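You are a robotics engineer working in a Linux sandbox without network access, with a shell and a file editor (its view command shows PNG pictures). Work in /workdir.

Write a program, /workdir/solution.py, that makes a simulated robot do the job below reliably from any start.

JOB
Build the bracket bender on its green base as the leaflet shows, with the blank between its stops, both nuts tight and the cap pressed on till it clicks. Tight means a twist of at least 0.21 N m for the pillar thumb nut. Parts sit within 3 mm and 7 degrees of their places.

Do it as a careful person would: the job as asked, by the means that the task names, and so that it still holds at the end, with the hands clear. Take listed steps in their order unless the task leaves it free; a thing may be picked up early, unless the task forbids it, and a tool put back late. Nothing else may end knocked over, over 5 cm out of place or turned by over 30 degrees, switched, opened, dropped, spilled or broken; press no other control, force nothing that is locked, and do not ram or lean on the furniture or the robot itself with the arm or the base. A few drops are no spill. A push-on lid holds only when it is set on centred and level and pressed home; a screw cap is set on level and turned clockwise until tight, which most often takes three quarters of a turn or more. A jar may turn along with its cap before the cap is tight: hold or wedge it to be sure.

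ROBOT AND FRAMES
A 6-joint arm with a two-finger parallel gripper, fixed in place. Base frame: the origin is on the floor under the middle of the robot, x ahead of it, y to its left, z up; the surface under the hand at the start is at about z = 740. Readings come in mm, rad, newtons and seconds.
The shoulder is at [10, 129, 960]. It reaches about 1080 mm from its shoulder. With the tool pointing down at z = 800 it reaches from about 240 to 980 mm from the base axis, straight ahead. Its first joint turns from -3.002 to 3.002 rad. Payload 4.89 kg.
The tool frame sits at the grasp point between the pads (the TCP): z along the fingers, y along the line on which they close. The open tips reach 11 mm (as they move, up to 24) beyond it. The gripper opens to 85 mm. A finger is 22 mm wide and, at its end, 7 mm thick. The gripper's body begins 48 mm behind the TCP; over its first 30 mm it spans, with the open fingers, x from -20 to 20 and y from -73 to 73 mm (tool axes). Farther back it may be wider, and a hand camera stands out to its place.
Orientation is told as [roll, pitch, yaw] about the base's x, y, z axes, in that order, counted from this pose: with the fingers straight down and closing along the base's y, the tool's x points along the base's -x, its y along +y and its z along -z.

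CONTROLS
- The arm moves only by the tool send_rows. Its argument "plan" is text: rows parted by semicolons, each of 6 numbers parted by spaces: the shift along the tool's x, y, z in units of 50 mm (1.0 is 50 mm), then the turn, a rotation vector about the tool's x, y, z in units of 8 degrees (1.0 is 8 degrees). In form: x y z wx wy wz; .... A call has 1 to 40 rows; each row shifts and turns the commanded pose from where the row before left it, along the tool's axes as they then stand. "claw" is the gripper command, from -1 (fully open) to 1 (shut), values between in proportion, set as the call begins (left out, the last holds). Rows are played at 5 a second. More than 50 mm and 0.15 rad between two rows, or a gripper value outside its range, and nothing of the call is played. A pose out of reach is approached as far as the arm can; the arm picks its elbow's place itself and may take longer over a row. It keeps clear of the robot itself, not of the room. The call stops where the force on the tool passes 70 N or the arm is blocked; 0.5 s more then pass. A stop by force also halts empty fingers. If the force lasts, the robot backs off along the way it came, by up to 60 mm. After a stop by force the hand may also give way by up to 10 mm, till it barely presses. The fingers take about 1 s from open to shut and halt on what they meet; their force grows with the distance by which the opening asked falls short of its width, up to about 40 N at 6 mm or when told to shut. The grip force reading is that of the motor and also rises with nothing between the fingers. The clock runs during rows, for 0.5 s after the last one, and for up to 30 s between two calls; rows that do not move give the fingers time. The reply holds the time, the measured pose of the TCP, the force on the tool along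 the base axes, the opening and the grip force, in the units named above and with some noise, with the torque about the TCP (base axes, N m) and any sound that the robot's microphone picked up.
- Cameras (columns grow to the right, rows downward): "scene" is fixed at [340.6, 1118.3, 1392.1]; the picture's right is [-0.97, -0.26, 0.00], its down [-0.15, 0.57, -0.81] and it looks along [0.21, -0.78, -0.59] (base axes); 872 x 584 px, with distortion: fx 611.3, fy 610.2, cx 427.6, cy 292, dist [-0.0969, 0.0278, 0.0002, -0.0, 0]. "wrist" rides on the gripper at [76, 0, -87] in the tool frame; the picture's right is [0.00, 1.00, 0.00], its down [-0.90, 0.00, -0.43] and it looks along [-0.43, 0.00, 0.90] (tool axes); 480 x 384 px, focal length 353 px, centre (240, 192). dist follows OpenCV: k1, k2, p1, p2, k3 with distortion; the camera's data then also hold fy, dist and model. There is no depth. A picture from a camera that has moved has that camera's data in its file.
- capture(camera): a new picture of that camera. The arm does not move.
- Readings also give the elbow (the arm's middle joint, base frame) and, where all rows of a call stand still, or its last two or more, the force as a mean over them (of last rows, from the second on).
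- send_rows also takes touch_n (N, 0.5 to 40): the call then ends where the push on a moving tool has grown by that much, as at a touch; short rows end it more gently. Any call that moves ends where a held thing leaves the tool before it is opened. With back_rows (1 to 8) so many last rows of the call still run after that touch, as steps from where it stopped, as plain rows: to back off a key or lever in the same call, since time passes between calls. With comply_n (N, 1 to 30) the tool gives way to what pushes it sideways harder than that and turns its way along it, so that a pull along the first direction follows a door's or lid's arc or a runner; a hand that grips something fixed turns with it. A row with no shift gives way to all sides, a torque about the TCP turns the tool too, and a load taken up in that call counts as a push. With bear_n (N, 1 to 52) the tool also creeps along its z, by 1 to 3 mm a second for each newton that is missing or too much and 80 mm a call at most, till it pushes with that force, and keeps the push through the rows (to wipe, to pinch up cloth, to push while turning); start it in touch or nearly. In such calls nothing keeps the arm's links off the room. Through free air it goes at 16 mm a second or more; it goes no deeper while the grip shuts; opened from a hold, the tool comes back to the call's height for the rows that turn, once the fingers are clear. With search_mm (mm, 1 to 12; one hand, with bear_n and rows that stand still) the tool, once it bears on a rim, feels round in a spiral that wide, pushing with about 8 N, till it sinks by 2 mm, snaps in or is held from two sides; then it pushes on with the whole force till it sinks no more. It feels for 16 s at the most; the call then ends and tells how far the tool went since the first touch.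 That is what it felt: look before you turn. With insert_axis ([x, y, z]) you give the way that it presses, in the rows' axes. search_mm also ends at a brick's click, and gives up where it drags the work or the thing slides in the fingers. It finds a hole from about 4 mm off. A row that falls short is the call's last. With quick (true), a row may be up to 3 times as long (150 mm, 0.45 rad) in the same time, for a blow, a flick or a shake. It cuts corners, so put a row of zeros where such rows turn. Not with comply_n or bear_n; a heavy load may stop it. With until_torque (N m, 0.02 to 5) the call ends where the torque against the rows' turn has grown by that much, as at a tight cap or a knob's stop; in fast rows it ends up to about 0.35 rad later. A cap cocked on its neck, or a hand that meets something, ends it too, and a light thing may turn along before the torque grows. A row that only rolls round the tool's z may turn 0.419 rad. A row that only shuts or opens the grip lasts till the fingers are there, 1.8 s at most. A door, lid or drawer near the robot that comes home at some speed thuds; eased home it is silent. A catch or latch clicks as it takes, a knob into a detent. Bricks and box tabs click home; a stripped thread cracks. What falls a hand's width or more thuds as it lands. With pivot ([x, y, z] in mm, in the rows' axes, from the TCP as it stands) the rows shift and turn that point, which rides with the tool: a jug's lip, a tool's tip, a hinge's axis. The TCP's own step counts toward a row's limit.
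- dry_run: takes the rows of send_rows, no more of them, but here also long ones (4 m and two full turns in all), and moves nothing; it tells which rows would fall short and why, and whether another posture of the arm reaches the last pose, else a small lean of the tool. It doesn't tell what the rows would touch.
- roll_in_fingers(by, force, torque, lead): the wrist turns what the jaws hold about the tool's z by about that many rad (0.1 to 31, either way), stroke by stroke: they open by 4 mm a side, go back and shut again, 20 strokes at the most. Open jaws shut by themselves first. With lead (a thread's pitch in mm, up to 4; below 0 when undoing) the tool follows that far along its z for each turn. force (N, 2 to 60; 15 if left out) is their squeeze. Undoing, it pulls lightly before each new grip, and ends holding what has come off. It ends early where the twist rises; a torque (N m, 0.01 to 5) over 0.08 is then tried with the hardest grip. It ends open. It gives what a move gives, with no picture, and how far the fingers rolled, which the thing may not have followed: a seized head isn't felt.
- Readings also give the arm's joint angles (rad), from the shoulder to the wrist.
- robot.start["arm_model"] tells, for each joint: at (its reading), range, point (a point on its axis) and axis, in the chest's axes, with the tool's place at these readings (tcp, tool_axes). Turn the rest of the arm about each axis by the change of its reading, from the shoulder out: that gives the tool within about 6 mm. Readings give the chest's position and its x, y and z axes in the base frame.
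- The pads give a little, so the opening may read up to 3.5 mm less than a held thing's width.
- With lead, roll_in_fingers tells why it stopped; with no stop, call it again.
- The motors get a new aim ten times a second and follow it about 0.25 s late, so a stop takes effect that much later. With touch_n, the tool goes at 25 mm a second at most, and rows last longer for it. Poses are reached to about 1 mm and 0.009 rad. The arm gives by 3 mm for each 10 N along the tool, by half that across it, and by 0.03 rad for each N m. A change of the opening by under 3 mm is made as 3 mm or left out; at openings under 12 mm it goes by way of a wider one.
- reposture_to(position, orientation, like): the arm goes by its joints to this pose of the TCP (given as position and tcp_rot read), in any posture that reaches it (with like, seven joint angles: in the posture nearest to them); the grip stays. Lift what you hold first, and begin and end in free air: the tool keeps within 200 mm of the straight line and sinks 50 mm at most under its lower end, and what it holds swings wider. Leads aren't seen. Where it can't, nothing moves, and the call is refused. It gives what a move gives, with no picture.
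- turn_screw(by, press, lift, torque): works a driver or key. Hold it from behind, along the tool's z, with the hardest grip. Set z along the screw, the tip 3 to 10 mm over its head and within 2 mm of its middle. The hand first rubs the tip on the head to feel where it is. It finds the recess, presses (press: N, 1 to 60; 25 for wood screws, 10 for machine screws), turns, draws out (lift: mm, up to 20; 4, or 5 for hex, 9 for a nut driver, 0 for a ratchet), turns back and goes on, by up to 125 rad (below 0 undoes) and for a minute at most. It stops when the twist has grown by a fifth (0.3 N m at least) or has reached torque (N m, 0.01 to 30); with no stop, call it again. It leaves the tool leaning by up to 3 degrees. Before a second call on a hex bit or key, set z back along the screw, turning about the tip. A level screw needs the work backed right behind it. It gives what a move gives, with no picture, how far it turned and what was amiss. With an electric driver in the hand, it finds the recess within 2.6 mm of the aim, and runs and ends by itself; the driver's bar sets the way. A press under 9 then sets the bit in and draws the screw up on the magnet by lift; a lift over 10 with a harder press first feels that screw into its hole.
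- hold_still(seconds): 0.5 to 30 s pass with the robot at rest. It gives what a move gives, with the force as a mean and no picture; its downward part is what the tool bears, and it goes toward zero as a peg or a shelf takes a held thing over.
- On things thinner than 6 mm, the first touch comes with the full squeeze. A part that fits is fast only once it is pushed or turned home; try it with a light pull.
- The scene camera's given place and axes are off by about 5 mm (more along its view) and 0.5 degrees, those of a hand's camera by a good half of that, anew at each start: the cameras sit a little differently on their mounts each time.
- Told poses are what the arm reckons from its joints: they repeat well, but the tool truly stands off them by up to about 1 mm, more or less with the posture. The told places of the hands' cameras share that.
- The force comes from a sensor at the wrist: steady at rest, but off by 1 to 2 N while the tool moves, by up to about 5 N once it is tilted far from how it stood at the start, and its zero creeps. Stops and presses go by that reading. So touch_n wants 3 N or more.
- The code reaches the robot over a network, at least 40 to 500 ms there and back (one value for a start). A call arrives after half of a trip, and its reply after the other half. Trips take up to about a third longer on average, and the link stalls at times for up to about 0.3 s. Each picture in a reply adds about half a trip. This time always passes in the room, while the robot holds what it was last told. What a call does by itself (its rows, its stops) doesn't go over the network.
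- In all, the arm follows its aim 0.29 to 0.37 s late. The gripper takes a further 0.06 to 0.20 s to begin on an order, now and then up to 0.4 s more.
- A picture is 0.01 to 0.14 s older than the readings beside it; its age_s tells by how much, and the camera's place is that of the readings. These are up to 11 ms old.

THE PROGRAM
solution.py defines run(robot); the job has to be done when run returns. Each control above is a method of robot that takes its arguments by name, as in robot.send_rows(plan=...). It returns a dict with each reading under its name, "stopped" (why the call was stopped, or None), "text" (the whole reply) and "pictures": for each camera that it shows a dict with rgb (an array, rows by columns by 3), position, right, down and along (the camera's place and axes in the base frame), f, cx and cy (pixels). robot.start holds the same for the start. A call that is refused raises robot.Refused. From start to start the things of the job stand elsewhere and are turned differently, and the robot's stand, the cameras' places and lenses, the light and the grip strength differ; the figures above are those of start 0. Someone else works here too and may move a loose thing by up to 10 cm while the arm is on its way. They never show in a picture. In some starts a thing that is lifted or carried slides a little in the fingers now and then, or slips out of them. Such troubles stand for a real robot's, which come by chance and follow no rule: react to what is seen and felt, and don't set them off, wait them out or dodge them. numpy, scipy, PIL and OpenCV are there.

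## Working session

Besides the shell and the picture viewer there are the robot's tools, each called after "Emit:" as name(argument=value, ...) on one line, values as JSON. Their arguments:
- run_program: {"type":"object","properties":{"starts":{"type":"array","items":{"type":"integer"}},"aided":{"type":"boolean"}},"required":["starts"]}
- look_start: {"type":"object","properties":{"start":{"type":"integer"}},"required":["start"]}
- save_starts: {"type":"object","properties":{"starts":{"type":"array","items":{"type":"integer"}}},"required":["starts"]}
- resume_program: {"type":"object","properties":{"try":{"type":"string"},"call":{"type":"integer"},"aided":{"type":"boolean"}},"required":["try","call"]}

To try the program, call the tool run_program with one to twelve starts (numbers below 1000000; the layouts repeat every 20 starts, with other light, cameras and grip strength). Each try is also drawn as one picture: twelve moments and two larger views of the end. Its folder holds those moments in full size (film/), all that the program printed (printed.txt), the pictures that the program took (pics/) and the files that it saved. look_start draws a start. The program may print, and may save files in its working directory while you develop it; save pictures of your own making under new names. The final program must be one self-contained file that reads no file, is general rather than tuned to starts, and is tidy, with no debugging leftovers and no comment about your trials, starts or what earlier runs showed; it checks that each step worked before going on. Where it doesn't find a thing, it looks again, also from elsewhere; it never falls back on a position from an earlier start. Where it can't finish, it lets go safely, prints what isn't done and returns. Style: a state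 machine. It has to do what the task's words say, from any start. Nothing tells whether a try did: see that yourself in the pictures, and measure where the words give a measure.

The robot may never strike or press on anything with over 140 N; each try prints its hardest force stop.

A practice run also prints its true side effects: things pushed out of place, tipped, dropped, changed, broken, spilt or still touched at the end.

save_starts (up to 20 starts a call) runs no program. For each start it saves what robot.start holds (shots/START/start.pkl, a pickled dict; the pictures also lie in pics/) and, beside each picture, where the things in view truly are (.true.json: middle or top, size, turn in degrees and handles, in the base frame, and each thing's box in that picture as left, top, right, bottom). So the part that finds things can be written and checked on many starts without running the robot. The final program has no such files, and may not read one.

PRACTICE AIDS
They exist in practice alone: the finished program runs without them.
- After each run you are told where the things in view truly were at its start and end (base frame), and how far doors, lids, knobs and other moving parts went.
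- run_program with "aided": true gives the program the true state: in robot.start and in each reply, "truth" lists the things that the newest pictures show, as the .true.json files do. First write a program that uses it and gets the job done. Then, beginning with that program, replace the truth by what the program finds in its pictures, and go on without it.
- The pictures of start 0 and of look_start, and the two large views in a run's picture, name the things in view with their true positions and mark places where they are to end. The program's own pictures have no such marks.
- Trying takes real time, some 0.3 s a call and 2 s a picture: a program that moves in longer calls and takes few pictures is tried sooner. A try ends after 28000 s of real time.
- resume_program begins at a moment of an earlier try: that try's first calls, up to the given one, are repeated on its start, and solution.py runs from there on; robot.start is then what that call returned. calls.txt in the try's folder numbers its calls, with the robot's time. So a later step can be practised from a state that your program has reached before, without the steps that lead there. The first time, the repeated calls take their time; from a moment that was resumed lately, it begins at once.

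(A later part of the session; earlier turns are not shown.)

Emit:
run_program(starts=[97,93,67,88,76,80,81,84,86,91,94,99], aided=true)

```text
start 97: the program ran to its end; ended at 1294 s after 465 calls; force stops 0; side effects: none; picture: runs/020_start97/film.png
truly, at the start (base frame, mm): bender base middle [600.0, 349.0, 794.0], turned 21.0 degrees; channel die middle [657.0, 600.0, 761.0], turned -93.0 degrees; scribed bracket blank middle [589.0, 603.0, 762.0], turned -93.0 degrees; punch plate middle [672.0, 100.0, 763.0], turned -90.0 degrees; forming punch middle [598.0, 185.0, 776.0], turned -90.0 degrees; steel dowel middle [590.0, 527.0, 764.0], turned 92.0 degrees; blank stop middle [514.0, 579.0, 763.0], turned -93.0 degrees; spring seat middle [536.0, 752.0, 759.0], turned -93.0 degrees; urethane spring middle [593.0, 693.0, 771.0], turned -174.0 degrees; guide bush middle [526.0, 114.0, 759.0], turned -90.0 degrees; pillar washer middle [526.0, 58.0, 759.0], turned -90.0 degrees; steel dowel middle [722.0, 723.0, 755.0], turned -59.0 degrees; blank stop middle [512.0, 549.0, 763.0], turned -93.0 degrees; spring seat middle [534.0, 700.0, 759.0], turned -93.0 degrees; urethane spring middle [616.0, 773.0, 771.0], turned -98.0 degrees; guide bush middle [598.0, 114.0, 759.0], turned -90.0 degrees
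truly, at the end (base frame, mm): bender base middle [600.0, 349.0, 794.0], turned 20.0 degrees; channel die middle [601.0, 349.0, 770.0], turned -160.0 degrees; scribed bracket blank middle [601.0, 349.0, 783.0], turned -160.0 degrees; punch plate middle [600.0, 348.0, 814.0], turned 20.0 degrees; forming punch middle [601.0, 348.0, 815.0], turned 20.0 degrees; guide bush middle [685.0, 380.0, 818.0], turned -60.0 degrees; pillar washer middle [684.0, 380.0, 830.0], turned -55.0 degrees; guide bush middle [516.0, 317.0, 818.0], turned -66.0 degrees; pillar washer middle [516.0, 317.0, 830.0], turned -55.0 degrees; striking cap middle [601.0, 348.0, 842.0], turned -80.0 degrees; pillar thumb nut middle [684.0, 380.0, 840.0], turned -117.0 degrees; pillar thumb nut middle [516.0, 317.0, 840.0], turned -115.0 degrees; bender leaflet middle [856.0, 345.0, 873.0], turned -93.0 degrees; punch parts board middle [600.0, 100.0, 752.0], turned -90.0 degrees; die parts board middle [593.0, 651.0, 752.0], turned -93.0 degrees
take: the fingers did not shut on the spring
The bender is built: both nuts are tight and the cap has clicked.

start 93: the program ran to its end; ended at 2289 s after 587 calls; force stops 0; side effects: none; picture: runs/020_start93/film.png
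truly, at the start (base frame, mm): bender base middle [596.0, 215.0, 794.0], turned -2.0 degrees; channel die middle [670.0, 453.0, 761.0], turned -86.0 degrees; scribed bracket blank middle [602.0, 449.0, 762.0], turned -86.0 degrees; punch plate middle [672.0, -50.0, 763.0], turned -90.0 degrees; forming punch middle [591.0, 109.0, 767.0], turned 63.0 degrees; steel dowel middle [732.0, 401.0, 755.0], turned 116.0 degrees; blank stop middle [530.0, 415.0, 763.0], turned -86.0 degrees; spring seat middle [532.0, 590.0, 759.0], turned -86.0 degrees; urethane spring middle [654.0, 615.0, 771.0], turned 7.0 degrees; guide bush middle [525.0, -16.0, 759.0], turned 149.0 degrees; pillar washer middle [526.0, -92.0, 759.0], turned -90.0 degrees; steel dowel middle [603.0, 532.0, 764.0], turned -43.0 degrees; blank stop middle [532.0, 385.0, 763.0], turned -86.0 degrees; spring seat middle [536.0, 538.0, 759.0], turned -86.0 degrees; urethane spring middle [669.0, 559.0, 771.0], turned -101.0 degrees; guide bush middle [603.0, -19.0, 759.0], turned 6.0 degrees
truly, at the end (base frame, mm): bender base middle [596.0, 215.0, 794.0], turned -2.0 degrees; channel die middle [595.0, 215.0, 770.0], turned 178.0 degrees; scribed bracket blank middle [595.0, 214.0, 783.0], turned 178.0 degrees; punch plate middle [595.0, 215.0, 814.0], turned -3.0 degrees; forming punch middle [596.0, 215.0, 815.0], turned 177.0 degrees; spring seat middle [506.0, 219.0, 760.0], turned -108.0 degrees; urethane spring middle [506.0, 219.0, 785.0], turned -20.0 degrees; guide bush middle [506.0, 219.0, 818.0], turned 168.0 degrees; pillar washer middle [506.0, 219.0, 830.0], turned -71.0 degrees; spring seat middle [686.0, 212.0, 760.0], turned -100.0 degrees; urethane spring middle [686.0, 212.0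, 785.0], turned -123.0 degrees; guide bush middle [686.0, 212.0, 818.0], turned 24.0 degrees; pillar washer middle [686.0, 212.0, 830.0], turned -52.0 degrees; striking cap middle [596.0, 215.0, 841.0], turned 173.0 degrees; pillar thumb nut middle [506.0, 219.0, 840.0], turned -129.0 degrees; pillar thumb nut middle [686.0, 212.0, 840.0], turned -116.0 degrees
study: the dowel is not where it was
bring: the arm did not arrive (stopped in row 6: the held thing left the tool)
screw: the nut does not run tight
The bender is built: both nuts are tight and the cap has clicked.

start 67: the program ran to its end; ended at 1153 s after 467 calls; force stops 0; side effects: none; picture: runs/020_start67/film.png
truly, at the start (base frame, mm): bender base middle [600.0, 75.0, 794.0], turned -90.0 degrees; channel die middle [682.0, 302.0, 761.0], turned -88.0 degrees; scribed bracket blank middle [614.0, 300.0, 762.0], turned -88.0 degrees; punch plate middle [667.0, -192.0, 763.0], turned -91.0 degrees; forming punch middle [595.0, -106.0, 776.0], turned -91.0 degrees; steel dowel middle [650.0, 465.0, 764.0], turned 83.0 degrees; blank stop middle [541.0, 270.0, 763.0], turned -88.0 degrees; spring seat middle [550.0, 445.0, 759.0], turned -88.0 degrees; urethane spring middle [701.0, 419.0, 771.0], turned -40.0 degrees; guide bush middle [522.0, -176.0, 759.0], turned -91.0 degrees; pillar washer middle [521.0, -232.0, 759.0], turned -91.0 degrees; steel dowel middle [593.0, 467.0, 764.0], turned -167.0 degrees; blank stop middle [542.0, 240.0, 763.0], turned -88.0 degrees; spring seat middle [551.0, 393.0, 759.0], turned -88.0 degrees; urethane spring middle [466.0, 474.0, 754.0], turned 71.0 degrees; guide bush middle [594.0, -177.0, 759.0], turned -91.0 degrees
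truly, at the end (base frame, mm): bender base middle [600.0, 75.0, 794.0], turned -90.0 degrees; channel die middle [600.0, 76.0, 770.0], turned 91.0 degrees; scribed bracket blank middle [600.0, 76.0, 783.0], turned 91.0 degrees; punch plate middle [601.0, 75.0, 814.0], turned -90.0 degrees; forming punch middle [601.0, 84.0, 834.0], turned -90.0 degrees; spring seat middle [600.0, 165.0, 760.0], turned 151.0 degrees; urethane spring middle [600.0, -15.0, 785.0], turned -108.0 degrees; pillar washer middle [521.0, -232.0, 759.0], turned -91.0 degrees; urethane spring middle [600.0, 165.0, 785.0], turned 31.0 degrees; striking cap middle [525.0, -119.0, 760.0], turned 70.0 degrees; pillar thumb nut middle [520.0, -288.0, 757.0], turned -91.0 degrees; pillar thumb nut middle [592.0, -289.0, 757.0], turned -91.0 degrees; die parts board middle [615.0, 349.0, 752.0], turned -88.0 degrees
bring: the arm did not arrive (stopped in row 11: the held thing left the tool)
Not done: punch, washer, washer, nut, nut, cap

start 88: the program ran to its end; ended at 1373 s after 452 calls; force stops 0; side effects: none; picture: runs/020_start88/film.png
truly, at the start (base frame, mm): bender base middle [585.0, 294.0, 794.0], turned -173.0 degrees; channel die middle [666.0, 552.0, 761.0], turned -90.0 degrees; scribed bracket blank middle [598.0, 552.0, 762.0], turned -90.0 degrees; punch plate middle [678.0, 58.0, 763.0], turned -91.0 degrees; forming punch middle [592.0, 168.0, 776.0], turned -6.0 degrees; steel dowel middle [645.0, 717.0, 764.0], turned 173.0 degrees; blank stop middle [524.0, 524.0, 763.0], turned -90.0 degrees; spring seat middle [538.0, 698.0, 759.0], turned -90.0 degrees; urethane spring middle [587.0, 658.0, 771.0], turned -66.0 degrees; guide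 bush middle [519.0, 89.0, 759.0], turned -108.0 degrees; pillar washer middle [531.0, 17.0, 759.0], turned -91.0 degrees; steel dowel middle [576.0, 731.0, 755.0], turned 31.0 degrees; blank stop middle [524.0, 494.0, 763.0], turned -90.0 degrees; spring seat middle [538.0, 646.0, 759.0], turned -90.0 degrees; urethane spring middle [681.0, 712.0, 771.0], turned 99.0 degrees; guide bush middle [604.0, 72.0, 759.0], turned -91.0 degrees
truly, at the end (base frame, mm): bender base middle [585.0, 294.0, 794.0], turned -173.0 degrees; channel die middle [585.0, 293.0, 770.0], turned -173.0 degrees; punch plate middle [585.0, 294.0, 814.0], turned 8.0 degrees; forming punch middle [585.0, 294.0, 815.0], turned 7.0 degrees; guide bush middle [496.0, 282.0, 818.0], turned -75.0 degrees; pillar washer middle [675.0, 305.0, 830.0], turned -53.0 degrees; guide bush middle [674.0, 305.0, 818.0], turned -60.0 degrees; pillar washer middle [496.0, 282.0, 830.0], turned -52.0 degrees; striking cap middle [585.0, 294.0, 841.0], turned 42.0 degrees; pillar thumb nut middle [674.0, 305.0, 840.0], turned -115.0 degrees; pillar thumb nut middle [496.0, 283.0, 840.0], turned -113.0 degrees; bender leaflet middle [850.0, 324.0, 873.0], turned -89.0 degrees; punch parts board middle [606.0, 58.0, 752.0], turned -91.0 degrees; die parts board middle [600.0, 600.0, 752.0], turned -90.0 degrees
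aim: the spring is not where it was
The bender is built: both nuts are tight and the cap has clicked.

start 76: the program ran to its end; ended at 1613 s after 719 calls; force stops 0; side effects: none; picture: runs/020_start76/film.png
truly, at the start (base frame, mm): bender base middle [600.0, 375.0, 794.0], turned -90.0 degrees; channel die middle [666.0, 602.0, 761.0], turned -90.0 degrees; scribed bracket blank middle [598.0, 602.0, 762.0], turned -90.0 degrees; punch plate middle [672.0, 100.0, 763.0], turned -90.0 degrees; forming punch middle [598.0, 185.0, 776.0], turned -90.0 degrees; steel dowel middle [561.0, 518.0, 755.0], turned -85.0 degrees; blank stop middle [524.0, 574.0, 763.0], turned -90.0 degrees; spring seat middle [538.0, 748.0, 759.0], turned -90.0 degrees; urethane spring middle [689.0, 816.0, 754.0], turned 179.0 degrees; guide bush middle [467.0, 4.0, 753.0], turned -32.0 degrees; pillar washer middle [526.0, 58.0, 759.0], turned -90.0 degrees; steel dowel middle [618.0, 676.0, 764.0], turned 175.0 degrees; blank stop middle [553.0, 534.0, 753.0], turned -170.0 degrees; spring seat middle [538.0, 696.0, 759.0], turned -90.0 degrees; urethane spring middle [660.0, 705.0, 771.0], turned 119.0 degrees; guide bush middle [598.0, 114.0, 759.0], turned -90.0 degrees
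truly, at the end (base frame, mm): bender base middle [600.0, 375.0, 794.0], turned -90.0 degrees; channel die middle [600.0, 375.0, 770.0], turned -90.0 degrees; scribed bracket blank middle [600.0, 374.0, 783.0], turned -90.0 degrees; punch plate middle [600.0, 374.0, 814.0], turned 90.0 degrees; forming punch middle [598.0, 185.0, 776.0], turned -90.0 degrees; urethane spring middle [600.0, 465.0, 785.0], turned 20.0 degrees; guide bush middle [400.0, 375.0, 750.0], turned -73.0 degrees; pillar washer middle [526.0, 58.0, 759.0], turned -90.0 degrees; guide bush middle [600.0, 285.0, 818.0], turned -71.0 degrees; pillar washer middle [598.0, 58.0, 759.0], turned -90.0 degrees; striking cap middle [504.0, 261.0, 755.0], turned 158.0 degrees; pillar thumb nut middle [526.0, 2.0, 757.0], turned -90.0 degrees; pillar thumb nut middle [598.0, 2.0, 757.0], turned -90.0 degrees; die parts board middle [600.0, 650.0, 752.0], turned -90.0 degrees; punch parts board middle [600.0, 100.0, 752.0], turned -90.0 degrees; bender leaflet middle [845.0, 391.0, 873.0], turned -94.0 degrees
bring: the arm did not arrive (stopped in row 13: the held thing left the tool)
park: the arm did not arrive (stopped in row 5: the held thing left the tool)
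park: the arm did not arrive (stopped in row 5: the held thing left the tool)
Not done: bush, punch, washer, washer, nut, nut, cap

start 80: the program ran to its end; ended at 2649 s after 877 calls; force stops 0; side effects: none; picture: runs/020_start80/film.png
truly, at the start (base frame, mm): bender base middle [600.0, 325.0, 794.0], turned -90.0 degrees; channel die middle [677.0, 559.0, 761.0], turned -85.0 degrees; scribed bracket blank middle [609.0, 553.0, 762.0], turned -85.0 degrees; punch plate middle [672.0, 50.0, 763.0], turned -90.0 degrees; forming punch middle [586.0, 173.0, 776.0], turned 83.0 degrees; steel dowel middle [552.0, 552.0, 764.0], turned -123.0 degrees; blank stop middle [538.0, 519.0, 763.0], turned -85.0 degrees; spring seat middle [537.0, 694.0, 759.0], turned -85.0 degrees; urethane spring middle [615.0, 720.0, 771.0], turned 69.0 degrees; guide bush middle [541.0, 88.0, 759.0], turned -72.0 degrees; pillar washer middle [526.0, 8.0, 759.0], turned -90.0 degrees; steel dowel middle [595.0, 460.0, 744.0], turned 173.0 degrees; blank stop middle [536.0, 450.0, 744.0], turned 93.0 degrees; spring seat middle [542.0, 642.0, 759.0], turned -85.0 degrees; urethane spring middle [688.0, 689.0, 771.0], turned 42.0 degrees; guide bush middle [598.0, 64.0, 759.0], turned -90.0 degrees
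truly, at the end (base frame, mm): bender base middle [600.0, 325.0, 794.0], turned -90.0 degrees; channel die middle [600.0, 325.0, 770.0], turned -90.0 degrees; scribed bracket blank middle [600.0, 325.0, 783.0], turned -90.0 degrees; punch plate middle [600.0, 324.0, 814.0], turned 90.0 degrees; forming punch middle [599.0, 324.0, 815.0], turned 90.0 degrees; spring seat middle [600.0, 415.0, 760.0], turned -55.0 degrees; urethane spring middle [601.0, 415.0, 785.0], turned 60.0 degrees; guide bush middle [600.0, 235.0, 818.0], turned -49.0 degrees; pillar washer middle [600.0, 415.0, 830.0], turned -44.0 degrees; urethane spring middle [600.0, 235.0, 785.0], turned 32.0 degrees; guide bush middle [600.0, 415.0, 818.0], turned -48.0 degrees; pillar washer middle [600.0, 235.0, 830.0], turned -65.0 degrees; striking cap middle [599.0, 324.0, 841.0], turned 26.0 degrees; pillar thumb nut middle [600.0, 415.0, 840.0], turned -91.0 degrees; pillar thumb nut middle [600.0, 235.0, 840.0], turned -113.0 degrees; bender leaflet middle [852.0, 312.0, 873.0], turned -92.0 degrees
take: the fingers did not shut on the dowel
take: the fingers did not shut on the dowel
recover: the arm did not arrive (stopped in row 2: the held thing left the tool)
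study: the dowel is not where it was
choose: there is no room to grip the dowel
take: the fingers did not shut on the dowel
The bender is built: both nuts are tight and the cap has clicked.

start 81: the program ran to its end; ended at 1456 s after 437 calls; force stops 0; side effects: none; picture: runs/020_start81/film.png
truly, at the start (base frame, mm): bender base middle [650.0, -175.0, 794.0], turned -90.0 degrees; channel die middle [742.0, 51.0, 761.0], turned -91.0 degrees; scribed bracket blank middle [674.0, 53.0, 762.0], turned -91.0 degrees; punch plate middle [722.0, -441.0, 763.0], turned -91.0 degrees; forming punch middle [650.0, -354.0, 776.0], turned -91.0 degrees; steel dowel middle [714.0, 221.0, 764.0], turned 148.0 degrees; blank stop middle [599.0, 26.0, 763.0], turned -91.0 degrees; spring seat middle [618.0, 200.0, 759.0], turned -91.0 degrees; urethane spring middle [687.0, 185.0, 771.0], turned -91.0 degrees; guide bush middle [517.0, -567.0, 752.0], turned -45.0 degrees; pillar washer middle [576.0, -480.0, 759.0], turned -91.0 degrees; steel dowel middle [619.0, 81.0, 764.0], turned -117.0 degrees; blank stop middle [598.0, -4.0, 763.0], turned -91.0 degrees; spring seat middle [616.0, 148.0, 759.0], turned -91.0 degrees; urethane spring middle [772.0, 198.0, 771.0], turned -148.0 degrees; guide bush middle [649.0, -425.0, 759.0], turned -91.0 degrees
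truly, at the end (base frame, mm): bender base middle [650.0, -175.0, 794.0], turned -90.0 degrees; channel die middle [651.0, -175.0, 770.0], turned -90.0 degrees; scribed bracket blank middle [651.0, -175.0, 783.0], turned -89.0 degrees; punch plate middle [650.0, -175.0, 814.0], turned -90.0 degrees; forming punch middle [650.0, -175.0, 815.0], turned -89.0 degrees; urethane spring middle [651.0, -265.0, 785.0], turned -138.0 degrees; guide bush middle [650.0, -85.0, 818.0], turned -92.0 degrees; pillar washer middle [650.0, -85.0, 830.0], turned -52.0 degrees; spring seat middle [650.0, -265.0, 760.0], turned 173.0 degrees; guide bush middle [650.0, -265.0, 818.0], turned -79.0 degrees; pillar washer middle [651.0, -265.0, 830.0], turned -68.0 degrees; striking cap middle [650.0, -175.0, 841.0], turned -62.0 degrees; pillar thumb nut middle [650.0, -85.0, 840.0], turned -107.0 degrees; pillar thumb nut middle [650.0, -265.0, 840.0], turned -132.0 degrees; bender leaflet middle [910.0, -175.0, 873.0], turned -90.0 degrees; punch parts board middle [650.0, -439.0, 752.0], turned -91.0 degrees
aim: the cap is not where it was
The bender is built: both nuts are tight and the cap has clicked.

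start 84: the program ran to its end; ended at 1270 s after 600 calls; force stops 0; side effects: none; picture: runs/020_start84/film.png
truly, at the start (base frame, mm): bender base middle [525.0, 453.0, 794.0], turned 40.0 degrees; channel die middle [399.0, 684.0, 761.0], turned -45.0 degrees; scribed bracket blank middle [351.0, 636.0, 762.0], turned -45.0 degrees; punch plate middle [753.0, 329.0, 763.0], turned -44.0 degrees; forming punch middle [641.0, 335.0, 776.0], turned -44.0 degrees; steel dowel middle [315.0, 740.0, 764.0], turned -103.0 degrees; blank stop middle [318.0, 564.0, 763.0], turned -45.0 degrees; spring seat middle [205.0, 697.0, 759.0], turned -45.0 degrees; urethane spring middle [198.0, 780.0, 755.0], turned 51.0 degrees; guide bush middle [631.0, 252.0, 759.0], turned 97.0 degrees; pillar washer middle [682.0, 195.0, 759.0], turned -44.0 degrees; steel dowel middle [298.0, 692.0, 764.0], turned 42.0 degrees; blank stop middle [339.0, 543.0, 763.0], turned -45.0 degrees; spring seat middle [242.0, 660.0, 759.0], turned -45.0 degrees; urethane spring middle [251.0, 830.0, 755.0], turned -137.0 degrees; guide bush middle [692.0, 286.0, 759.0], turned -44.0 degrees
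truly, at the end (base frame, mm): bender base middle [525.0, 453.0, 794.0], turned 40.0 degrees; channel die middle [526.0, 453.0, 770.0], turned -141.0 degrees; scribed bracket blank middle [527.0, 454.0, 783.0], turned -140.0 degrees; punch plate middle [576.0, 390.0, 746.0], turned 40.0 degrees; forming punch middle [641.0, 335.0, 776.0], turned -44.0 degrees; blank stop middle [479.0, 415.0, 784.0], turned -73.0 degrees; spring seat middle [595.0, 510.0, 761.0], turned -62.0 degrees; urethane spring middle [456.0, 395.0, 786.0], turned -151.0 degrees; blank stop middle [574.0, 492.0, 784.0], turned -148.0 degrees; spring seat middle [456.0, 396.0, 761.0], turned -79.0 degrees; urethane spring middle [595.0, 510.0, 786.0], turned 87.0 degrees; guide bush middle [692.0, 286.0, 759.0], turned -44.0 degrees; pillar washer middle [732.0, 247.0, 759.0], turned -44.0 degrees; striking cap middle [561.0, 302.0, 760.0], turned -11.0 degrees; pillar thumb nut middle [722.0, 156.0, 757.0], turned -44.0 degrees; pillar thumb nut middle [772.0, 208.0, 757.0], turned -44.0 degrees
bring: the arm did not arrive (stopped in row 8: the held thing left the tool)
bring: the arm did not arrive (stopped in row 17: the held thing left the tool)
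choose: there is no room to grip the plate
choose: there is no room to grip the plate
choose: there is no room to grip the plate
choose: there is no room to grip the plate
choose: there is no room to grip the plate
choose: there is no room to grip the plate
choose: there is no room to grip the plate
choose: there is no room to grip the plate
choose: there is no room to grip the plate
choose: there is no room to grip the plate
choose: there is no room to grip the plate
choose: there is no room to grip the plate
choose: there is no room to grip the plate
Not done: plate, bush, bush, punch, washer, washer, nut, nut, cap

start 86: the program ran to its end; ended at 1429 s after 482 calls; force stops 0; side effects: none; picture: runs/020_start86/film.png
truly, at the start (base frame, mm): bender base middle [595.0, 241.0, 794.0], turned 48.0 degrees; channel die middle [674.0, 452.0, 761.0], turned -93.0 degrees; scribed bracket blank middle [606.0, 455.0, 762.0], turned -93.0 degrees; punch plate middle [672.0, -50.0, 763.0], turned -90.0 degrees; forming punch middle [585.0, 122.0, 765.0], turned -179.0 degrees; steel dowel middle [584.0, 572.0, 764.0], turned 19.0 degrees; blank stop middle [530.0, 431.0, 763.0], turned -93.0 degrees; spring seat middle [553.0, 604.0, 759.0], turned -93.0 degrees; urethane spring middle [686.0, 657.0, 755.0], turned -8.0 degrees; guide bush middle [526.0, -36.0, 759.0], turned -90.0 degrees; pillar washer middle [526.0, -92.0, 759.0], turned -90.0 degrees; steel dowel middle [500.0, 601.0, 764.0], turned 144.0 degrees; blank stop middle [529.0, 401.0, 763.0], turned -93.0 degrees; spring seat middle [550.0, 552.0, 759.0], turned -93.0 degrees; urethane spring middle [682.0, 585.0, 771.0], turned -93.0 degrees; guide bush middle [598.0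, -36.0, 759.0], turned -90.0 degrees
truly, at the end (base frame, mm): bender base middle [595.0, 241.0, 794.0], turned 48.0 degrees; channel die middle [594.0, 240.0, 770.0], turned -131.0 degrees; punch plate middle [594.0, 241.0, 814.0], turned 48.0 degrees; forming punch middle [594.0, 241.0, 815.0], turned 48.0 degrees; guide bush middle [655.0, 308.0, 818.0], turned -55.0 degrees; pillar washer middle [655.0, 308.0, 830.0], turned -55.0 degrees; guide bush middle [535.0, 174.0, 818.0], turned -65.0 degrees; pillar washer middle [535.0, 174.0, 830.0], turned -57.0 degrees; striking cap middle [594.0, 241.0, 841.0], turned -31.0 degrees; pillar thumb nut middle [655.0, 308.0, 840.0], turned 48.0 degrees; pillar thumb nut middle [535.0, 174.0, 840.0], turned -112.0 degrees; bender leaflet middle [859.0, 228.0, 873.0], turned -91.0 degrees; die parts board middle [610.0, 503.0, 752.0], turned -93.0 degrees; punch parts board middle [600.0, -50.0, 752.0], turned -90.0 degrees
take: the fingers did not shut on the nut
The bender is built: both nuts are tight and the cap has clicked.

start 91: the program ran to its end; ended at 2084 s after 851 calls; force stops 0; side effects: none; picture: runs/020_start91/film.png
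truly, at the start (base frame, mm): bender base middle [610.0, 357.0, 794.0], turned -10.0 degrees; channel die middle [673.0, 557.0, 761.0], turned -94.0 degrees; scribed bracket blank middle [606.0, 562.0, 762.0], turned -94.0 degrees; punch plate middle [672.0, 50.0, 763.0], turned -90.0 degrees; forming punch middle [547.0, 196.0, 767.0], turned -100.0 degrees; steel dowel middle [658.0, 645.0, 764.0], turned 127.0 degrees; blank stop middle [530.0, 539.0, 763.0], turned -94.0 degrees; spring seat middle [556.0, 712.0, 759.0], turned -94.0 degrees; urethane spring middle [505.0, 715.0, 771.0], turned -178.0 degrees; guide bush middle [526.0, 64.0, 759.0], turned -90.0 degrees; pillar washer middle [526.0, 8.0, 759.0], turned -90.0 degrees; steel dowel middle [593.0, 664.0, 764.0], turned -12.0 degrees; blank stop middle [544.0, 473.0, 744.0], turned 175.0 degrees; spring seat middle [552.0, 660.0, 759.0], turned -94.0 degrees; urethane spring middle [694.0, 713.0, 771.0], turned 110.0 degrees; guide bush middle [598.0, 64.0, 759.0], turned -90.0 degrees
truly, at the end (base frame, mm): bender base middle [610.0, 357.0, 794.0], turned -10.0 degrees; channel die middle [610.0, 358.0, 770.0], turned 170.0 degrees; scribed bracket blank middle [609.0, 358.0, 783.0], turned 171.0 degrees; punch plate middle [609.0, 357.0, 814.0], turned -10.0 degrees; forming punch middle [609.0, 357.0, 815.0], turned -10.0 degrees; spring seat middle [521.0, 372.0, 760.0], turned -164.0 degrees; urethane spring middle [521.0, 373.0, 785.0], turned 155.0 degrees; guide bush middle [521.0, 372.0, 818.0], turned -54.0 degrees; pillar washer middle [521.0, 372.0, 830.0], turned -54.0 degrees; guide bush middle [698.0, 342.0, 818.0], turned -68.0 degrees; pillar washer middle [699.0, 342.0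, 830.0], turned -54.0 degrees; striking cap middle [526.0, 135.0, 760.0], turned -90.0 degrees; pillar thumb nut middle [699.0, 342.0, 840.0], turned -113.0 degrees; pillar thumb nut middle [370.0, 362.0, 748.0], turned 35.0 degrees; die parts board middle [611.0, 610.0, 752.0], turned -94.0 degrees; punch parts board middle [600.0, 50.0, 752.0], turned -90.0 degrees
park: the arm did not arrive (stopped in row 7: the held thing left the tool)
bring: the arm did not arrive (stopped in row 12: the held thing left the tool)
insert: the nut has missed its thread
recover: the arm did not arrive (stopped in row 6: the held thing left the tool)
insert: the nut has missed its thread
recover: the arm did not arrive (stopped in row 6: the held thing left the tool)
insert: the nut has missed its thread
insert: the nut has missed its thread
insert: the nut has missed its thread
insert: the nut has missed its thread
insert: the nut has missed its thread
insert: the nut has missed its thread
insert: the nut has missed its thread
insert: the nut has missed its thread
insert: the nut has missed its thread
Not done: nut, cap

start 94: the program ran to its end; ended at 1399 s after 497 calls; force stops 0; side effects: none; picture: runs/020_start94/film.png
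truly, at the start (base frame, mm): bender base middle [650.0, 325.0, 794.0], turned -90.0 degrees; channel die middle [716.0, 552.0, 761.0], turned -90.0 degrees; scribed bracket blank middle [648.0, 552.0, 762.0], turned -90.0 degrees; punch plate middle [722.0, 50.0, 763.0], turned -90.0 degrees; forming punch middle [648.0, 135.0, 776.0], turned -90.0 degrees; steel dowel middle [648.0, 638.0, 764.0], turned 68.0 degrees; blank stop middle [574.0, 524.0, 763.0], turned -90.0 degrees; spring seat middle [588.0, 698.0, 759.0], turned -90.0 degrees; urethane spring middle [658.0, 685.0, 771.0], turned -90.0 degrees; guide bush middle [576.0, 64.0, 759.0], turned -90.0 degrees; pillar washer middle [576.0, 8.0, 759.0], turned -90.0 degrees; steel dowel middle [562.0, 456.0, 744.0], turned 173.0 degrees; blank stop middle [574.0, 494.0, 763.0], turned -90.0 degrees; spring seat middle [588.0, 646.0, 759.0], turned -90.0 degrees; urethane spring middle [685.0, 753.0, 755.0], turned -171.0 degrees; guide bush middle [648.0, 64.0, 759.0], turned -90.0 degrees
truly, at the end (base frame, mm): bender base middle [650.0, 325.0, 794.0], turned -90.0 degrees; channel die middle [650.0, 325.0, 770.0], turned -90.0 degrees; scribed bracket blank middle [651.0, 325.0, 783.0], turned -90.0 degrees; punch plate middle [650.0, 326.0, 814.0], turned 90.0 degrees; forming punch middle [650.0, 326.0, 815.0], turned -89.0 degrees; spring seat middle [650.0, 415.0, 760.0], turned -64.0 degrees; urethane spring middle [650.0, 236.0, 785.0], turned -101.0 degrees; guide bush middle [650.0, 415.0, 818.0], turned -45.0 degrees; pillar washer middle [650.0, 414.0, 830.0], turned -46.0 degrees; spring seat middle [650.0, 235.0, 760.0], turned 153.0 degrees; urethane spring middle [649.0, 415.0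, 785.0], turned 143.0 degrees; guide bush middle [650.0, 235.0, 818.0], turned -70.0 degrees; pillar washer middle [651.0, 235.0, 830.0], turned -60.0 degrees; striking cap middle [650.0, 326.0, 841.0], turned -147.0 degrees; pillar thumb nut middle [650.0, 415.0, 840.0], turned -111.0 degrees; pillar thumb nut middle [650.0, 235.0, 840.0], turned -120.0 degrees
insert: the punch does not go in
The bender is built: both nuts are tight and the cap has clicked.

start 99: the program ran to its end; ended at 1414 s after 530 calls; force stops 0; side effects: none; picture: runs/020_start99/film.png
truly, at the start (base frame, mm): bender base middle [659.0, 254.0, 794.0], turned 6.0 degrees; channel die middle [716.0, 552.0, 761.0], turned -90.0 degrees; scribed bracket blank middle [648.0, 552.0, 762.0], turned -90.0 degrees; punch plate middle [722.0, 50.0, 763.0], turned -90.0 degrees; forming punch middle [636.0, 151.0, 776.0], turned 165.0 degrees; steel dowel middle [505.0, 720.0, 755.0], turned -47.0 degrees; blank stop middle [574.0, 524.0, 763.0], turned -90.0 degrees; spring seat middle [588.0, 698.0, 759.0], turned -90.0 degrees; urethane spring middle [706.0, 769.0, 755.0], turned 3.0 degrees; guide bush middle [576.0, 64.0, 759.0], turned -90.0 degrees; pillar washer middle [576.0, 8.0, 759.0], turned -90.0 degrees; steel dowel middle [674.0, 656.0, 764.0], turned 86.0 degrees; blank stop middle [574.0, 494.0, 763.0], turned -90.0 degrees; spring seat middle [588.0, 646.0, 759.0], turned -90.0 degrees; urethane spring middle [635.0, 720.0, 771.0], turned -80.0 degrees; guide bush middle [648.0, 64.0, 759.0], turned -90.0 degrees
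truly, at the end (base frame, mm): bender base middle [659.0, 254.0, 794.0], turned 6.0 degrees; channel die middle [658.0, 254.0, 770.0], turned -174.0 degrees; scribed bracket blank middle [659.0, 254.0, 783.0], turned -174.0 degrees; punch plate middle [659.0, 254.0, 814.0], turned 6.0 degrees; forming punch middle [660.0, 255.0, 815.0], turned -174.0 degrees; guide bush middle [749.0, 263.0, 818.0], turned -70.0 degrees; pillar washer middle [748.0, 264.0, 830.0], turned -68.0 degrees; spring seat middle [570.0, 245.0, 760.0], turned 44.0 degrees; guide bush middle [570.0, 245.0, 818.0], turned -55.0 degrees; pillar washer middle [570.0, 245.0, 830.0], turned -70.0 degrees; striking cap middle [660.0, 255.0, 842.0], turned -78.0 degrees; pillar thumb nut middle [749.0, 263.0, 840.0], turned -131.0 degrees; pillar thumb nut middle [569.0, 245.0, 840.0], turned -129.0 degrees; bender leaflet middle [916.0, 349.0, 873.0], turned -90.0 degrees; punch parts board middle [650.0, 50.0, 752.0], turned -90.0 degrees; die parts board middle [650.0, 600.0, 752.0], turned -90.0 degrees
park: the arm did not arrive (stopped in row 4: the held thing left the tool)
bring: the arm did not arrive (stopped in row 5: the held thing left the tool)
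aim: the cap is not where it was
The bender is built: both nuts are tight and the cap has clicked.
```

```bash
cd /workdir; ls runs | grep 020 | tr '\n' ' '
echo; echo == 67; awk '/^BRING.* punch /{p=1} p' runs/020_start67/log.txt | grep -v -E "^\s+\[v|^CHOOSE" | cut -c1-190 | head -48
```

```text
020_start67 020_start76 020_start80 020_start81 020_start84 020_start86 020_start88 020_start91 020_start93 020_start94 020_start97 020_start99 
== 67
BRING t=800 cpu=44 call=333 punch 0
TROUBLE the arm did not arrive (stopped in row 11: the held thing left the tool)
RECOVER t=802 cpu=44 call=334 punch 0
REVIEW t=805 cpu=44 call=336 punch 0
  seek base 0.66 (0.72 0.53 -0.00 | -0.0 -0.0 -0.1)
  check punch 0.23 (0.40 -0.12 0.06 | 0.0 0.0 0.3) off 0.56 raised 0.28 (-0.10 0.05 -0.64 | 0.6 1.2 0.5) -0.01
HUNT t=819 cpu=45 call=342 punch 0
  doubtful [(0.17, 'punch (564.8 -22.6 778.6) L82.0 Y-87.3'), (0.17, 'punch (560.3 -24.9 769.2) L81.9 Y-89.0'), (0.17, 'punch (566.2 -24.4 784.2) L0.0 Y88.8'), (0.17, 'punch (574.8 -32.6 783
HUNT t=839 cpu=61 call=354 punch 0
  board punch board (596.3 -189.9 751.6) L0.2 Y-91.0 0.59
  doubtful [(0.23, 'punch (567.0 -31.8 775.1) L0.0 Y90.8'), (0.23, 'punch (568.3 -30.6 766.2) L0.0 Y90.4'), (0.22, 'punch (567.2 -32.7 775.5) L0.0 Y90.8'), (0.21, 'punch (514.1 -296.9 765.7)
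HUNT t=877 cpu=72 call=366 punch 0
  doubtful [(0.19, 'punch (564.1 -22.9 778.6) L82.0 Y-86.7'), (0.19, 'punch (557.2 -23.0 778.5) L82.0 Y-89.6'), (0.16, 'punch (560.6 -24.5 784.5) L0.0 Y90.4'), (0.16, 'punch (579.7 -33.1 774
HUNT t=906 cpu=90 call=378 punch 0
  no place to look from [247.59  13.76 749.7 ]
  doubtful [(0.2, 'punch (589.5 185.6 774.1) L82.0 Y78.0'), (0.18, 'punch (578.2 -32.8 774.1) L82.0 Y-95.6'), (0.14, 'punch (591.1 223.4 765.1) L82.0 Y-88.3'), (0.13, 'punch (584.0 219.7 774
HUNT t=942 cpu=97 call=389 punch 0
  board die board (615.9 348.9 751.1) L0.0 Y-88.4 0.62
  doubtful [(0.19, 'punch (568.5 186.9 775.0) L0.0 Y89.7'), (0.15, 'punch (735.9 246.9 775.3) L0.0 Y89.5'), (0.11, 'punch (705.7 251.8 775.6) L0.0 Y80.2'), (0.1, 'punch (726.6 248.3 766.6) L
HUNT t=968 cpu=104 call=401 punch 0
  doubtful [(0.22, 'punch (603.5 -44.8 775.4) L0.0 Y174.2'), (0.19, 'punch (593.4 -19.1 779.2) L82.0 Y-179.8'), (0.19, 'punch (568.2 -27.6 802.9) L82.0 Y-90.2'), (0.19, 'punch (582.1 -38.8 8
HUNT t=997 cpu=122 call=413 punch 0
  board punch board (596.1 -189.7 752.1) L0.2 Y-91.1 0.61
  doubtful [(0.25, 'punch (597.7 -38.8 766.3) L0.0 Y4.5'), (0.25, 'punch (596.5 -39.3 766.5) L0.0 Y2.9'), (0.24, 'punch (597.2 -44.7 766.9) L0.0 Y2.6'), (0.22, 'punch (605.3 -45.6 769.2) L82
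 close look at punch (597.7 -38.8 766.3) L0.0 Y4.5
  doubtful [(0.18, 'punch (569.1 -26.1 766.4) L0.0 Y89.9'), (0.18, 'punch (606.0 -46.3 769.3) L82.0 Y4.2'), (0.15, 'punch (558.8 -21.7 769.6) L82.0 Y-84.8'), (0.15, 'punch (566.7 -23.9 767.1
HUNT t=1057 cpu=138 call=430 punch 0
  doubtful [(0.2, 'punch (567.3 -35.9 846.0) L0.0 Y90.5'), (0.19, 'punch (581.3 -39.1 802.8) L82.1 Y-90.2'), (0.19, 'punch (608.2 -47.0 785.1) L0.0 Y174.7'), (0.18, 'punch (595.1 -19.4 778.8
HUNT t=1084 cpu=156 call=443 punch 0
  no place to look from [234.44  48.5  749.7 ]
  doubtful [(0.17, 'punch (544.6 -28.6 776.0) L0.0 Y90.5'), (0.16, 'punch (546.9 -27.0 769.6) L82.0 Y-83.3'), (0.16, 'punch (574.1 -35.4 775.1) L82.0 Y-88.7'), (0.15, 'punch (543.2 -31.0 766
HUNT t=1118 cpu=163 call=454 punch 0
  board die board (615.9 349.1 751.1) L0.2 Y-88.4 0.59
  doubtful [(0.13, 'punch (561.0 180.3 769.7) L82.0 Y78.3'), (0.12, 'punch (714.1 238.0 769.8) L82.0 Y-105.0'), (0.12, 'punch (729.6 239.6 766.6) L0.0 Y71.6'), (0.11, 'punch (712.3 248.1 775
HUNT t=1145 cpu=170 call=466 punch 0
GIVE_UP t=1145 cpu=170 call=466 punch 0
WITHDRAW t=1145 cpu=170 call=466 punch 0
```

```bash
cd /workdir; echo == 91; awk '/^CHOOSE.* nut /{p=1} p' runs/020_start91/log.txt | grep -v -E "^\s+\[v|^CHOOSE|rival|load   " | cut -c1-170 | head -75
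```

```text
== 91
  plan nut (596.8 -48.0 756.4) L0.0 Y-92.7 slant None open 42 room 12.00 lean 0.00 0.10 short 0.00 load [ 0.    0.   29.77]
AIM t=974 cpu=59 call=430 nut -90.00
  aim nut (597.0 -48.2 756.4) L0.0 Y-92.7 0.74 (0.22 0.18 -0.00 | 0.0 -0.0 0.0)
TAKE t=980 cpu=59 call=432 nut -90.00
  at (-0.06 0.14 -0.42 | 0.2 0.0 -0.0) 41.90
  shut 27.50 32.20 [0.6, 0.2, 0.1]
  lifted 27.50 [0.7, 1.2, -0.6] [-0.18, 0.09, -0.02]
BRING t=990 cpu=59 call=436 nut -90.00
  HEARD thud stopped in row 12: the held thing left the tool; the commanded pose is now the measured one
TROUBLE the arm did not arrive (stopped in row 12: the held thing left the tool)
RECOVER t=993 cpu=59 call=437 nut -90.00
REVIEW t=994 cpu=59 call=438 nut -90.00
  seek base 0.70 (0.40 -0.45 0.00 | -0.0 0.0 0.1)
  check nut 0.25 (0.10 -0.02 -0.16 | 0.0 0.0 0.0) off 0.11 raised 0.37 (0.15 0.33 -2.59 | 2.0 -1.2 0.0) -2.03
HUNT t=1008 cpu=60 call=444 nut -90.00
  doubtful [(0.41, 'nut (652.5 191.3 748.7) L180.0 Y179.8'), (0.41, 'nut (652.7 191.6 748.0) L0.0 Y-0.0'), (0.39, 'nut (653.6 190.6 748.7) L0.0 Y0.1'), (0.37, 'nut (655.9
 close look at nut (652.5 191.3 748.7) L180.0 Y179.8
  doubtful [(0.46, 'nut (653.2 194.1 754.1) L90.0 Y-91.4'), (0.44, 'nut (652.9 191.0 748.3) L180.0 Y172.6'), (0.43, 'nut (652.5 190.7 749.3) L180.0 Y-175.6'), (0.42, 'nut
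 close look at nut (764.7 81.3 753.6) L90.0 Y-103.5
  doubtful [(0.43, 'nut (767.4 95.2 762.4) L90.0 Y97.5'), (0.4, 'nut (722.7 56.2 751.7) L91.8 Y-0.5'), (0.38, 'nut (722.7 80.2 751.2) L90.0 Y0.4'), (0.19, 'nut (724.4 74.
HUNT t=1061 cpu=73 call=467 nut -90.00
  board punch board (599.5 50.2 752.1) L0.1 Y-90.1 0.58
  doubtful [(0.46, 'nut (649.1 188.3 757.9) L180.0 Y-179.9'), (0.45, 'nut (657.3 190.8 748.6) L180.0 Y171.3'), (0.44, 'nut (504.7 -81.9 756.6) L79.7 Y-92.6'), (0.44, 'nut
 close look at nut (649.1 188.3 757.9) L180.0 Y-179.9
  doubtful [(0.47, 'nut (653.1 193.9 753.7) L90.0 Y-89.8'), (0.43, 'nut (652.6 191.1 749.0) L180.0 Y171.5'), (0.42, 'nut (655.3 191.4 748.7) L180.0 Y-179.8'), (0.42, 'nut
 close look at nut (504.7 -81.9 756.6) L79.7 Y-92.6
  doubtful [(0.21, 'nut (524.0 -76.8 762.3) L90.0 Y-77.1'), (0.2, 'nut (521.6 -53.0 757.3) L180.0 Y180.0'), (0.2, 'nut (518.6 -59.1 762.1) L90.0 Y19.9'), (0.2, 'nut (533.
 close look at nut (648.0 -83.5 750.4) L79.6 Y-91.3
  doubtful [(0.17, 'nut (620.1 -80.5 762.8) L90.0 Y-95.5'), (0.16, 'nut (607.2 -80.4 762.9) L90.0 Y-95.7'), (0.16, 'nut (601.3 -80.6 762.5) L90.0 Y-95.5'), (0.14, 'nut (6
 close look at nut (763.2 81.8 753.4) L90.0 Y-95.3
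  doubtful [(0.43, 'nut (766.3 94.8 762.5) L90.0 Y96.2'), (0.31, 'nut (713.9 33.6 753.4) L90.0 Y-179.9'), (0.27, 'nut (721.8 71.8 751.1) L93.1 Y-2.9'), (0.26, 'nut (713.9
STUDY t=1140 cpu=85 call=503 nut -90.00
  polish nut (524.8 -48.0 757.2) L0.0 Y-142.2 0.82 -> nut (524.8 -47.9 757.1) L0.5 Y-142.2 0.82
  study nut (524.8 -48.0 757.2) L0.0 Y-142.2 0.82
  plan nut (524.8 -48.0 757.2) L0.0 Y-142.2 slant None open 42 room 12.00 lean 0.00 0.10 short 0.00 load [-0.    0.   29.77]
AIM t=1154 cpu=85 call=510 nut -90.00
  aim nut (524.8 -48.2 757.2) L0.0 Y-142.2 0.71 (0.12 0.14 -0.00 | 0.0 0.0 -0.0)
TAKE t=1162 cpu=86 call=513 nut -90.00
  at (-0.39 -0.04 -0.54 | 0.1 0.2 -0.1) 41.90
  shut 27.20 31.90 [0.0, 1.5, -0.1]
  lifted 27.20 [1.1, 1.7, -0.9] [-0.23, 0.12, 0.0]
BRING t=1172 cpu=86 call=517 nut -90.00
  load * 0.56 [-0.12  0.07  0.  ] [0.01 0.   0.  ] 27.20
  stack 0.69 (-0.05 -0.04 0.00 | -0.0 0.0 0.0) far 0.66 (0.07 -0.23 0.01 | 0.0 0.0 -0.0)
INSERT t=1176 cpu=86 call=519 nut -90.00
  start False (-0.36 -0.25 -0.00 | 0.1 0.0 0.0)
  bottom True [ 0.22 -0.01  9.8 ] 0.00 [0.8, 1.4, 0.1]
SCREW t=1183 cpu=86 call=522 nut -90.00
  roll [696.94 342.08 869.08] 41.20 18.33 None 7
  roll [696.84 341.98 865.58] 41.20 34.03 None 6
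  roll [697.67 341.46 865.09] 41.60 38.05 the twist at the wrist rose to the torque asked for 4
TRY_NUT t=1345 cpu=86 call=525 nut -90.00
  try stopped in row 4: the torque grew by the amount asked; the commanded pose is now the measured one 27.20 -0.02 [-0.16, 0.11, -0.02] (0.02 -0.00 -0.10 | 0.0 0.0 1.8)
CHECK t=1351 cpu=86 call=529 nut -90.00
  stack 0.64 (-0.07 -0.39 0.01 | -0.0 0.0 -0.0) far 0.64 (0.01 -0.55 0.01 | -0.0 0.0 -0.1)
  check nut 0.70 (0.15 0.33 -0.24 | -0.0 -0.0 -0.0) off 0.37 raised 0.71 (0.15 0.27 -0.87 | 0.0 -0.7 -0.0) -0.71
HUNT t=1353 cpu=86 call=531 nut 90.00
  board punch board (599.5 50.3 752.1) L0.2 Y-90.1 0.59
  doubtful [(0.47, 'nut (510.2 -82.9 751.2) L79.2 Y-91.1'), (0.46, 'nut (657.1 190.9 748.7) L180.0 Y-179.9'), (0.44, 'nut (651.4 190.6 749.5) L180.0 Y-179.9'), (0.43, 'nu
 close look at nut (510.2 -82.9 751.2) L79.2 Y-91.1
  doubtful [(0.17, 'nut (485.7 -54.0 753.8) L90.0 Y-7.0'), (0.16, 'nut (484.3 -45.8 753.9) L90.0 Y-8.0'), (0.15, 'nut (497.1 -80.8 762.8) L90.0 Y-96.5'), (0.15, 'nut (556
 close look at nut (657.1 190.9 748.7) L180.0 Y-179.9
  doubtful [(0.43, 'nut (653.0 191.4 748.8) L180.0 Y171.4'), (0.42, 'nut (657.1 190.8 748.5) L180.0 Y-179.9'), (0.42, 'nut (653.8 190.4 749.2) L180.0 Y172.6'), (0.41, 'nu
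 close look at nut (534.5 -81.8 758.1) L79.1 Y-89.8
  doubtful [(0.17, 'nut (475.0 -52.6 753.7) L90.0 Y176.7'), (0.16, 'nut (475.1 -32.8 753.6) L90.0 Y176.5'), (0.16, 'nut (475.0 -56.5 753.7) L90.0 Y176.7'), (0.16, 'nut (4
 close look at nut (645.1 171.8 757.7) L0.0 Y-0.0
  doubtful [(0.46, 'nut (651.1 189.0 757.2) L180.0 Y-175.7'), (0.45, 'nut (655.0 192.8 749.4) L180.0 Y171.4'), (0.44, 'nut (654.2 192.7 749.0) L0.0 Y0.1'), (0.43, 'nut (6
  venture nut (651.1 189.0 757.2) L180.0 Y-175.7 0.46
STUDY t=1437 cpu=103 call=566 nut 90.00
  polish nut (651.2 189.0 757.5) L180.0 Y122.4 0.41 -> nut (651.8 188.9 757.3) L167.9 Y122.3 0.43
  study nut (651.2 189.0 757.5) L180.0 Y122.4 0.41
  plan nut (651.2 189.0 757.5) L180.0 Y122.4 slant 1.57 open 42 room 8.63 lean 45.00 45.00 short 0.50 load [ 4.42  0.   11.6 ]
AIM t=1453 cpu=105 call=573 nut 90.00
  aim nut (651.8 189.0 757.5) L180.0 Y122.5 0.38 (-0.34 0.48 -0.00 | 0.0 -0.0 -0.0)
TAKE t=1464 cpu=105 call=576 nut 90.00
```

```bash
cd /workdir; awk '/^TAKE t=1464/{p=1} p' runs/020_start91/log.txt | grep -v -E "^\s+\[v|^CHOOSE|load   " | cut -c1-150 | head -62; grep -E "\[v[0-9]+ (study|load|aim)" runs/020_start91/log.txt | tail -42 | head -22 | tr -d '\n'
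```

```text
TAKE t=1464 cpu=105 call=576 nut 90.00
  at (0.05 -0.53 -0.21 | -0.1 0.1 -0.3) 42.50
  shut 28.10 31.40 [0.2, -0.9, 0.7]
  lifted 28.10 [0.2, -1.0, -1.1] [0.16, 0.04, -0.02]
PARK t=1475 cpu=105 call=580 nut 90.00
  load * 0.35 [-0.07 -0.02 -0.  ] [-0.  0. -0.] 28.10
  parked True nut (368.7 361.9 753.8) L90.0 Y-16.4 0.50 [ 0.03  0.17 -0.96] [3.3, 1.1, -1.8]
STUDY t=1493 cpu=105 call=586 nut 90.00
   rival nut (368.2 362.1 754.0) L90.0 Y-15.7 0.31
   rival nut (372.2 361.0 744.2) L0.0 Y-14.2 0.69
   rival nut (368.2 362.1 754.0) L90.0 Y-15.7 0.31
   rival nut (372.9 361.7 753.0) L90.0 Y171.8 0.32
   rival nut (372.1 361.0 748.5) L180.0 Y154.7 0.52
  polish nut (372.2 361.0 744.2) L0.0 Y-14.2 0.68 -> nut (372.2 361.0 744.2) L1.1 Y-14.2 0.69
  study nut (372.2 361.0 744.2) L0.0 Y-14.2 0.68
  plan nut (372.2 361.0 744.2) L0.0 Y-14.2 slant None open 42 room 11.19 lean 0.00 0.11 short 0.00 load [ 0.    0.   29.77]
AIM t=1507 cpu=106 call=593 nut 90.00
  aim nut (372.1 361.0 744.2) L0.0 Y-14.3 0.60 (-0.11 -0.05 -0.00 | 0.0 -0.0 -0.0)
TAKE t=1513 cpu=107 call=596 nut 90.00
  at (0.19 0.01 -1.03 | 0.1 0.1 -0.3) 41.90
  shut 27.20 31.70 [0.4, 1.4, 0.6]
  lifted 27.20 [0.1, 1.2, -0.8] [-0.17, 0.01, -0.03]
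BRING t=1523 cpu=107 call=600 nut 90.00
  load * 0.44 [0.14 0.05 0.  ] [-0.  0.  0.] 27.20
  stack 0.65 (-0.31 0.57 0.00 | -0.0 -0.0 -0.0) far 0.59 (-0.26 1.43 0.00 | -0.0 -0.0 -0.3)
INSERT t=1527 cpu=107 call=602 nut 90.00
  start False (0.37 0.07 0.61 | -0.1 -0.1 0.1)
  bottom False [ 0.03  0.24 -2.71] 0.00 [0.2, 1.1, 1.7]
TROUBLE the nut has missed its thread
RECOVER t=1535 cpu=107 call=605 nut 90.00
  HEARD thud stopped in row 6: the held thing left the tool; the commanded pose is now the measured one
TROUBLE the arm did not arrive (stopped in row 6: the held thing left the tool)
RECOVER t=1540 cpu=108 call=607 nut 90.00
REVIEW t=1541 cpu=108 call=608 nut 90.00
  seek base 0.73 (0.45 -0.57 -0.01 | -0.0 -0.0 0.1)
  check nut 0.00 (0.32 -0.11 -0.08 | 0.0 0.0 0.0) off 0.34 raised 0.00 (0.38 0.22 -0.80 | 2.2 -0.6 0.0) -0.26
HUNT t=1555 cpu=109 call=614 nut 90.00
  polish nut (421.7 366.7 745.9) L0.0 Y0.4 0.64 -> nut (422.3 366.6 744.8) L2.5 Y0.4 0.68
  found nut (421.7 366.7 745.9) L0.0 Y0.4 0.64
STUDY t=1574 cpu=112 call=626 nut 90.00
   rival nut (421.9 366.8 744.9) L0.0 Y0.3 0.64
   rival nut (421.7 366.9 746.0) L0.0 Y-158.2 0.58
   rival nut (422.0 366.8 748.5) L180.0 Y18.1 0.52
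  polish nut (421.9 366.8 744.9) L0.0 Y0.3 0.64 -> nut (422.0 366.8 744.5) L1.0 Y0.3 0.66
  study nut (421.9 366.8 744.9) L0.0 Y0.3 0.64
  plan nut (421.9 366.8 744.9) L0.0 Y0.3 slant None open 42 room 11.93 lean 0.00 0.11 short 0.00 load [ 0.   -0.   29.77]
AIM t=1588 cpu=113 call=632 nut 90.00
  aim nut (422.0 366.5 744.9) L0.0 Y0.3 0.54 (0.07 -0.27 -0.00 | 0.0 -0.0 0.0)
TAKE t=1594 cpu=113 call=635 nut 90.00
  at (-0.20 -0.00 -1.02 | -0.2 -0.2 0.0) 42.50
  shut 28.10 31.80 [1.3, 1.1, 2.3]
  lifted 28.10 [0.1, 1.5, -1.0] [-0.23, 0.0, -0.02]
BRING t=1604 cpu=113 call=639 nut 90.00
  load * 0.40 [0.23 0.07 0.  ] [ 0.   -0.01  0.  ] 28.10
  stack 0.65 (-0.58 0.50 0.00 | -0.0 -0.0 -0.0) far 0.60 (-0.73 1.31 0.01 | -0.0 -0.0 -0.5)
INSERT t=1608 cpu=113 call=641 nut 90.00
  start False (0.13 0.30 0.17 | 0.3 0.0 -0.1)
  bottom False [ 0.47 -0.06 -2.08] 0.00 [1.1, 0.9, -0.1]
TROUBLE the nut has missed its thread
RECOVER t=1616 cpu=113 call=644 nut 90.00
TROUBLE the arm did not arrive (stopped in row 6: the held thing left the tool)
RECOVER t=1621 cpu=114 call=646 nut 90.00
  [v120 load]  [v136 study]  [v137 study]  [v138 aim]  [v139 load]  [v140 study]  [v141 study]  [v142 aim]  [v143 load]  [v153 study]  [v154 study]  [v155 aim]  [v156 load]  [v166 study]  [v167 study]  [v168 aim]  [v169 load]  [v170 load]  [v174 study]  [v175 study]  [v176 aim]  [v177 load]
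```

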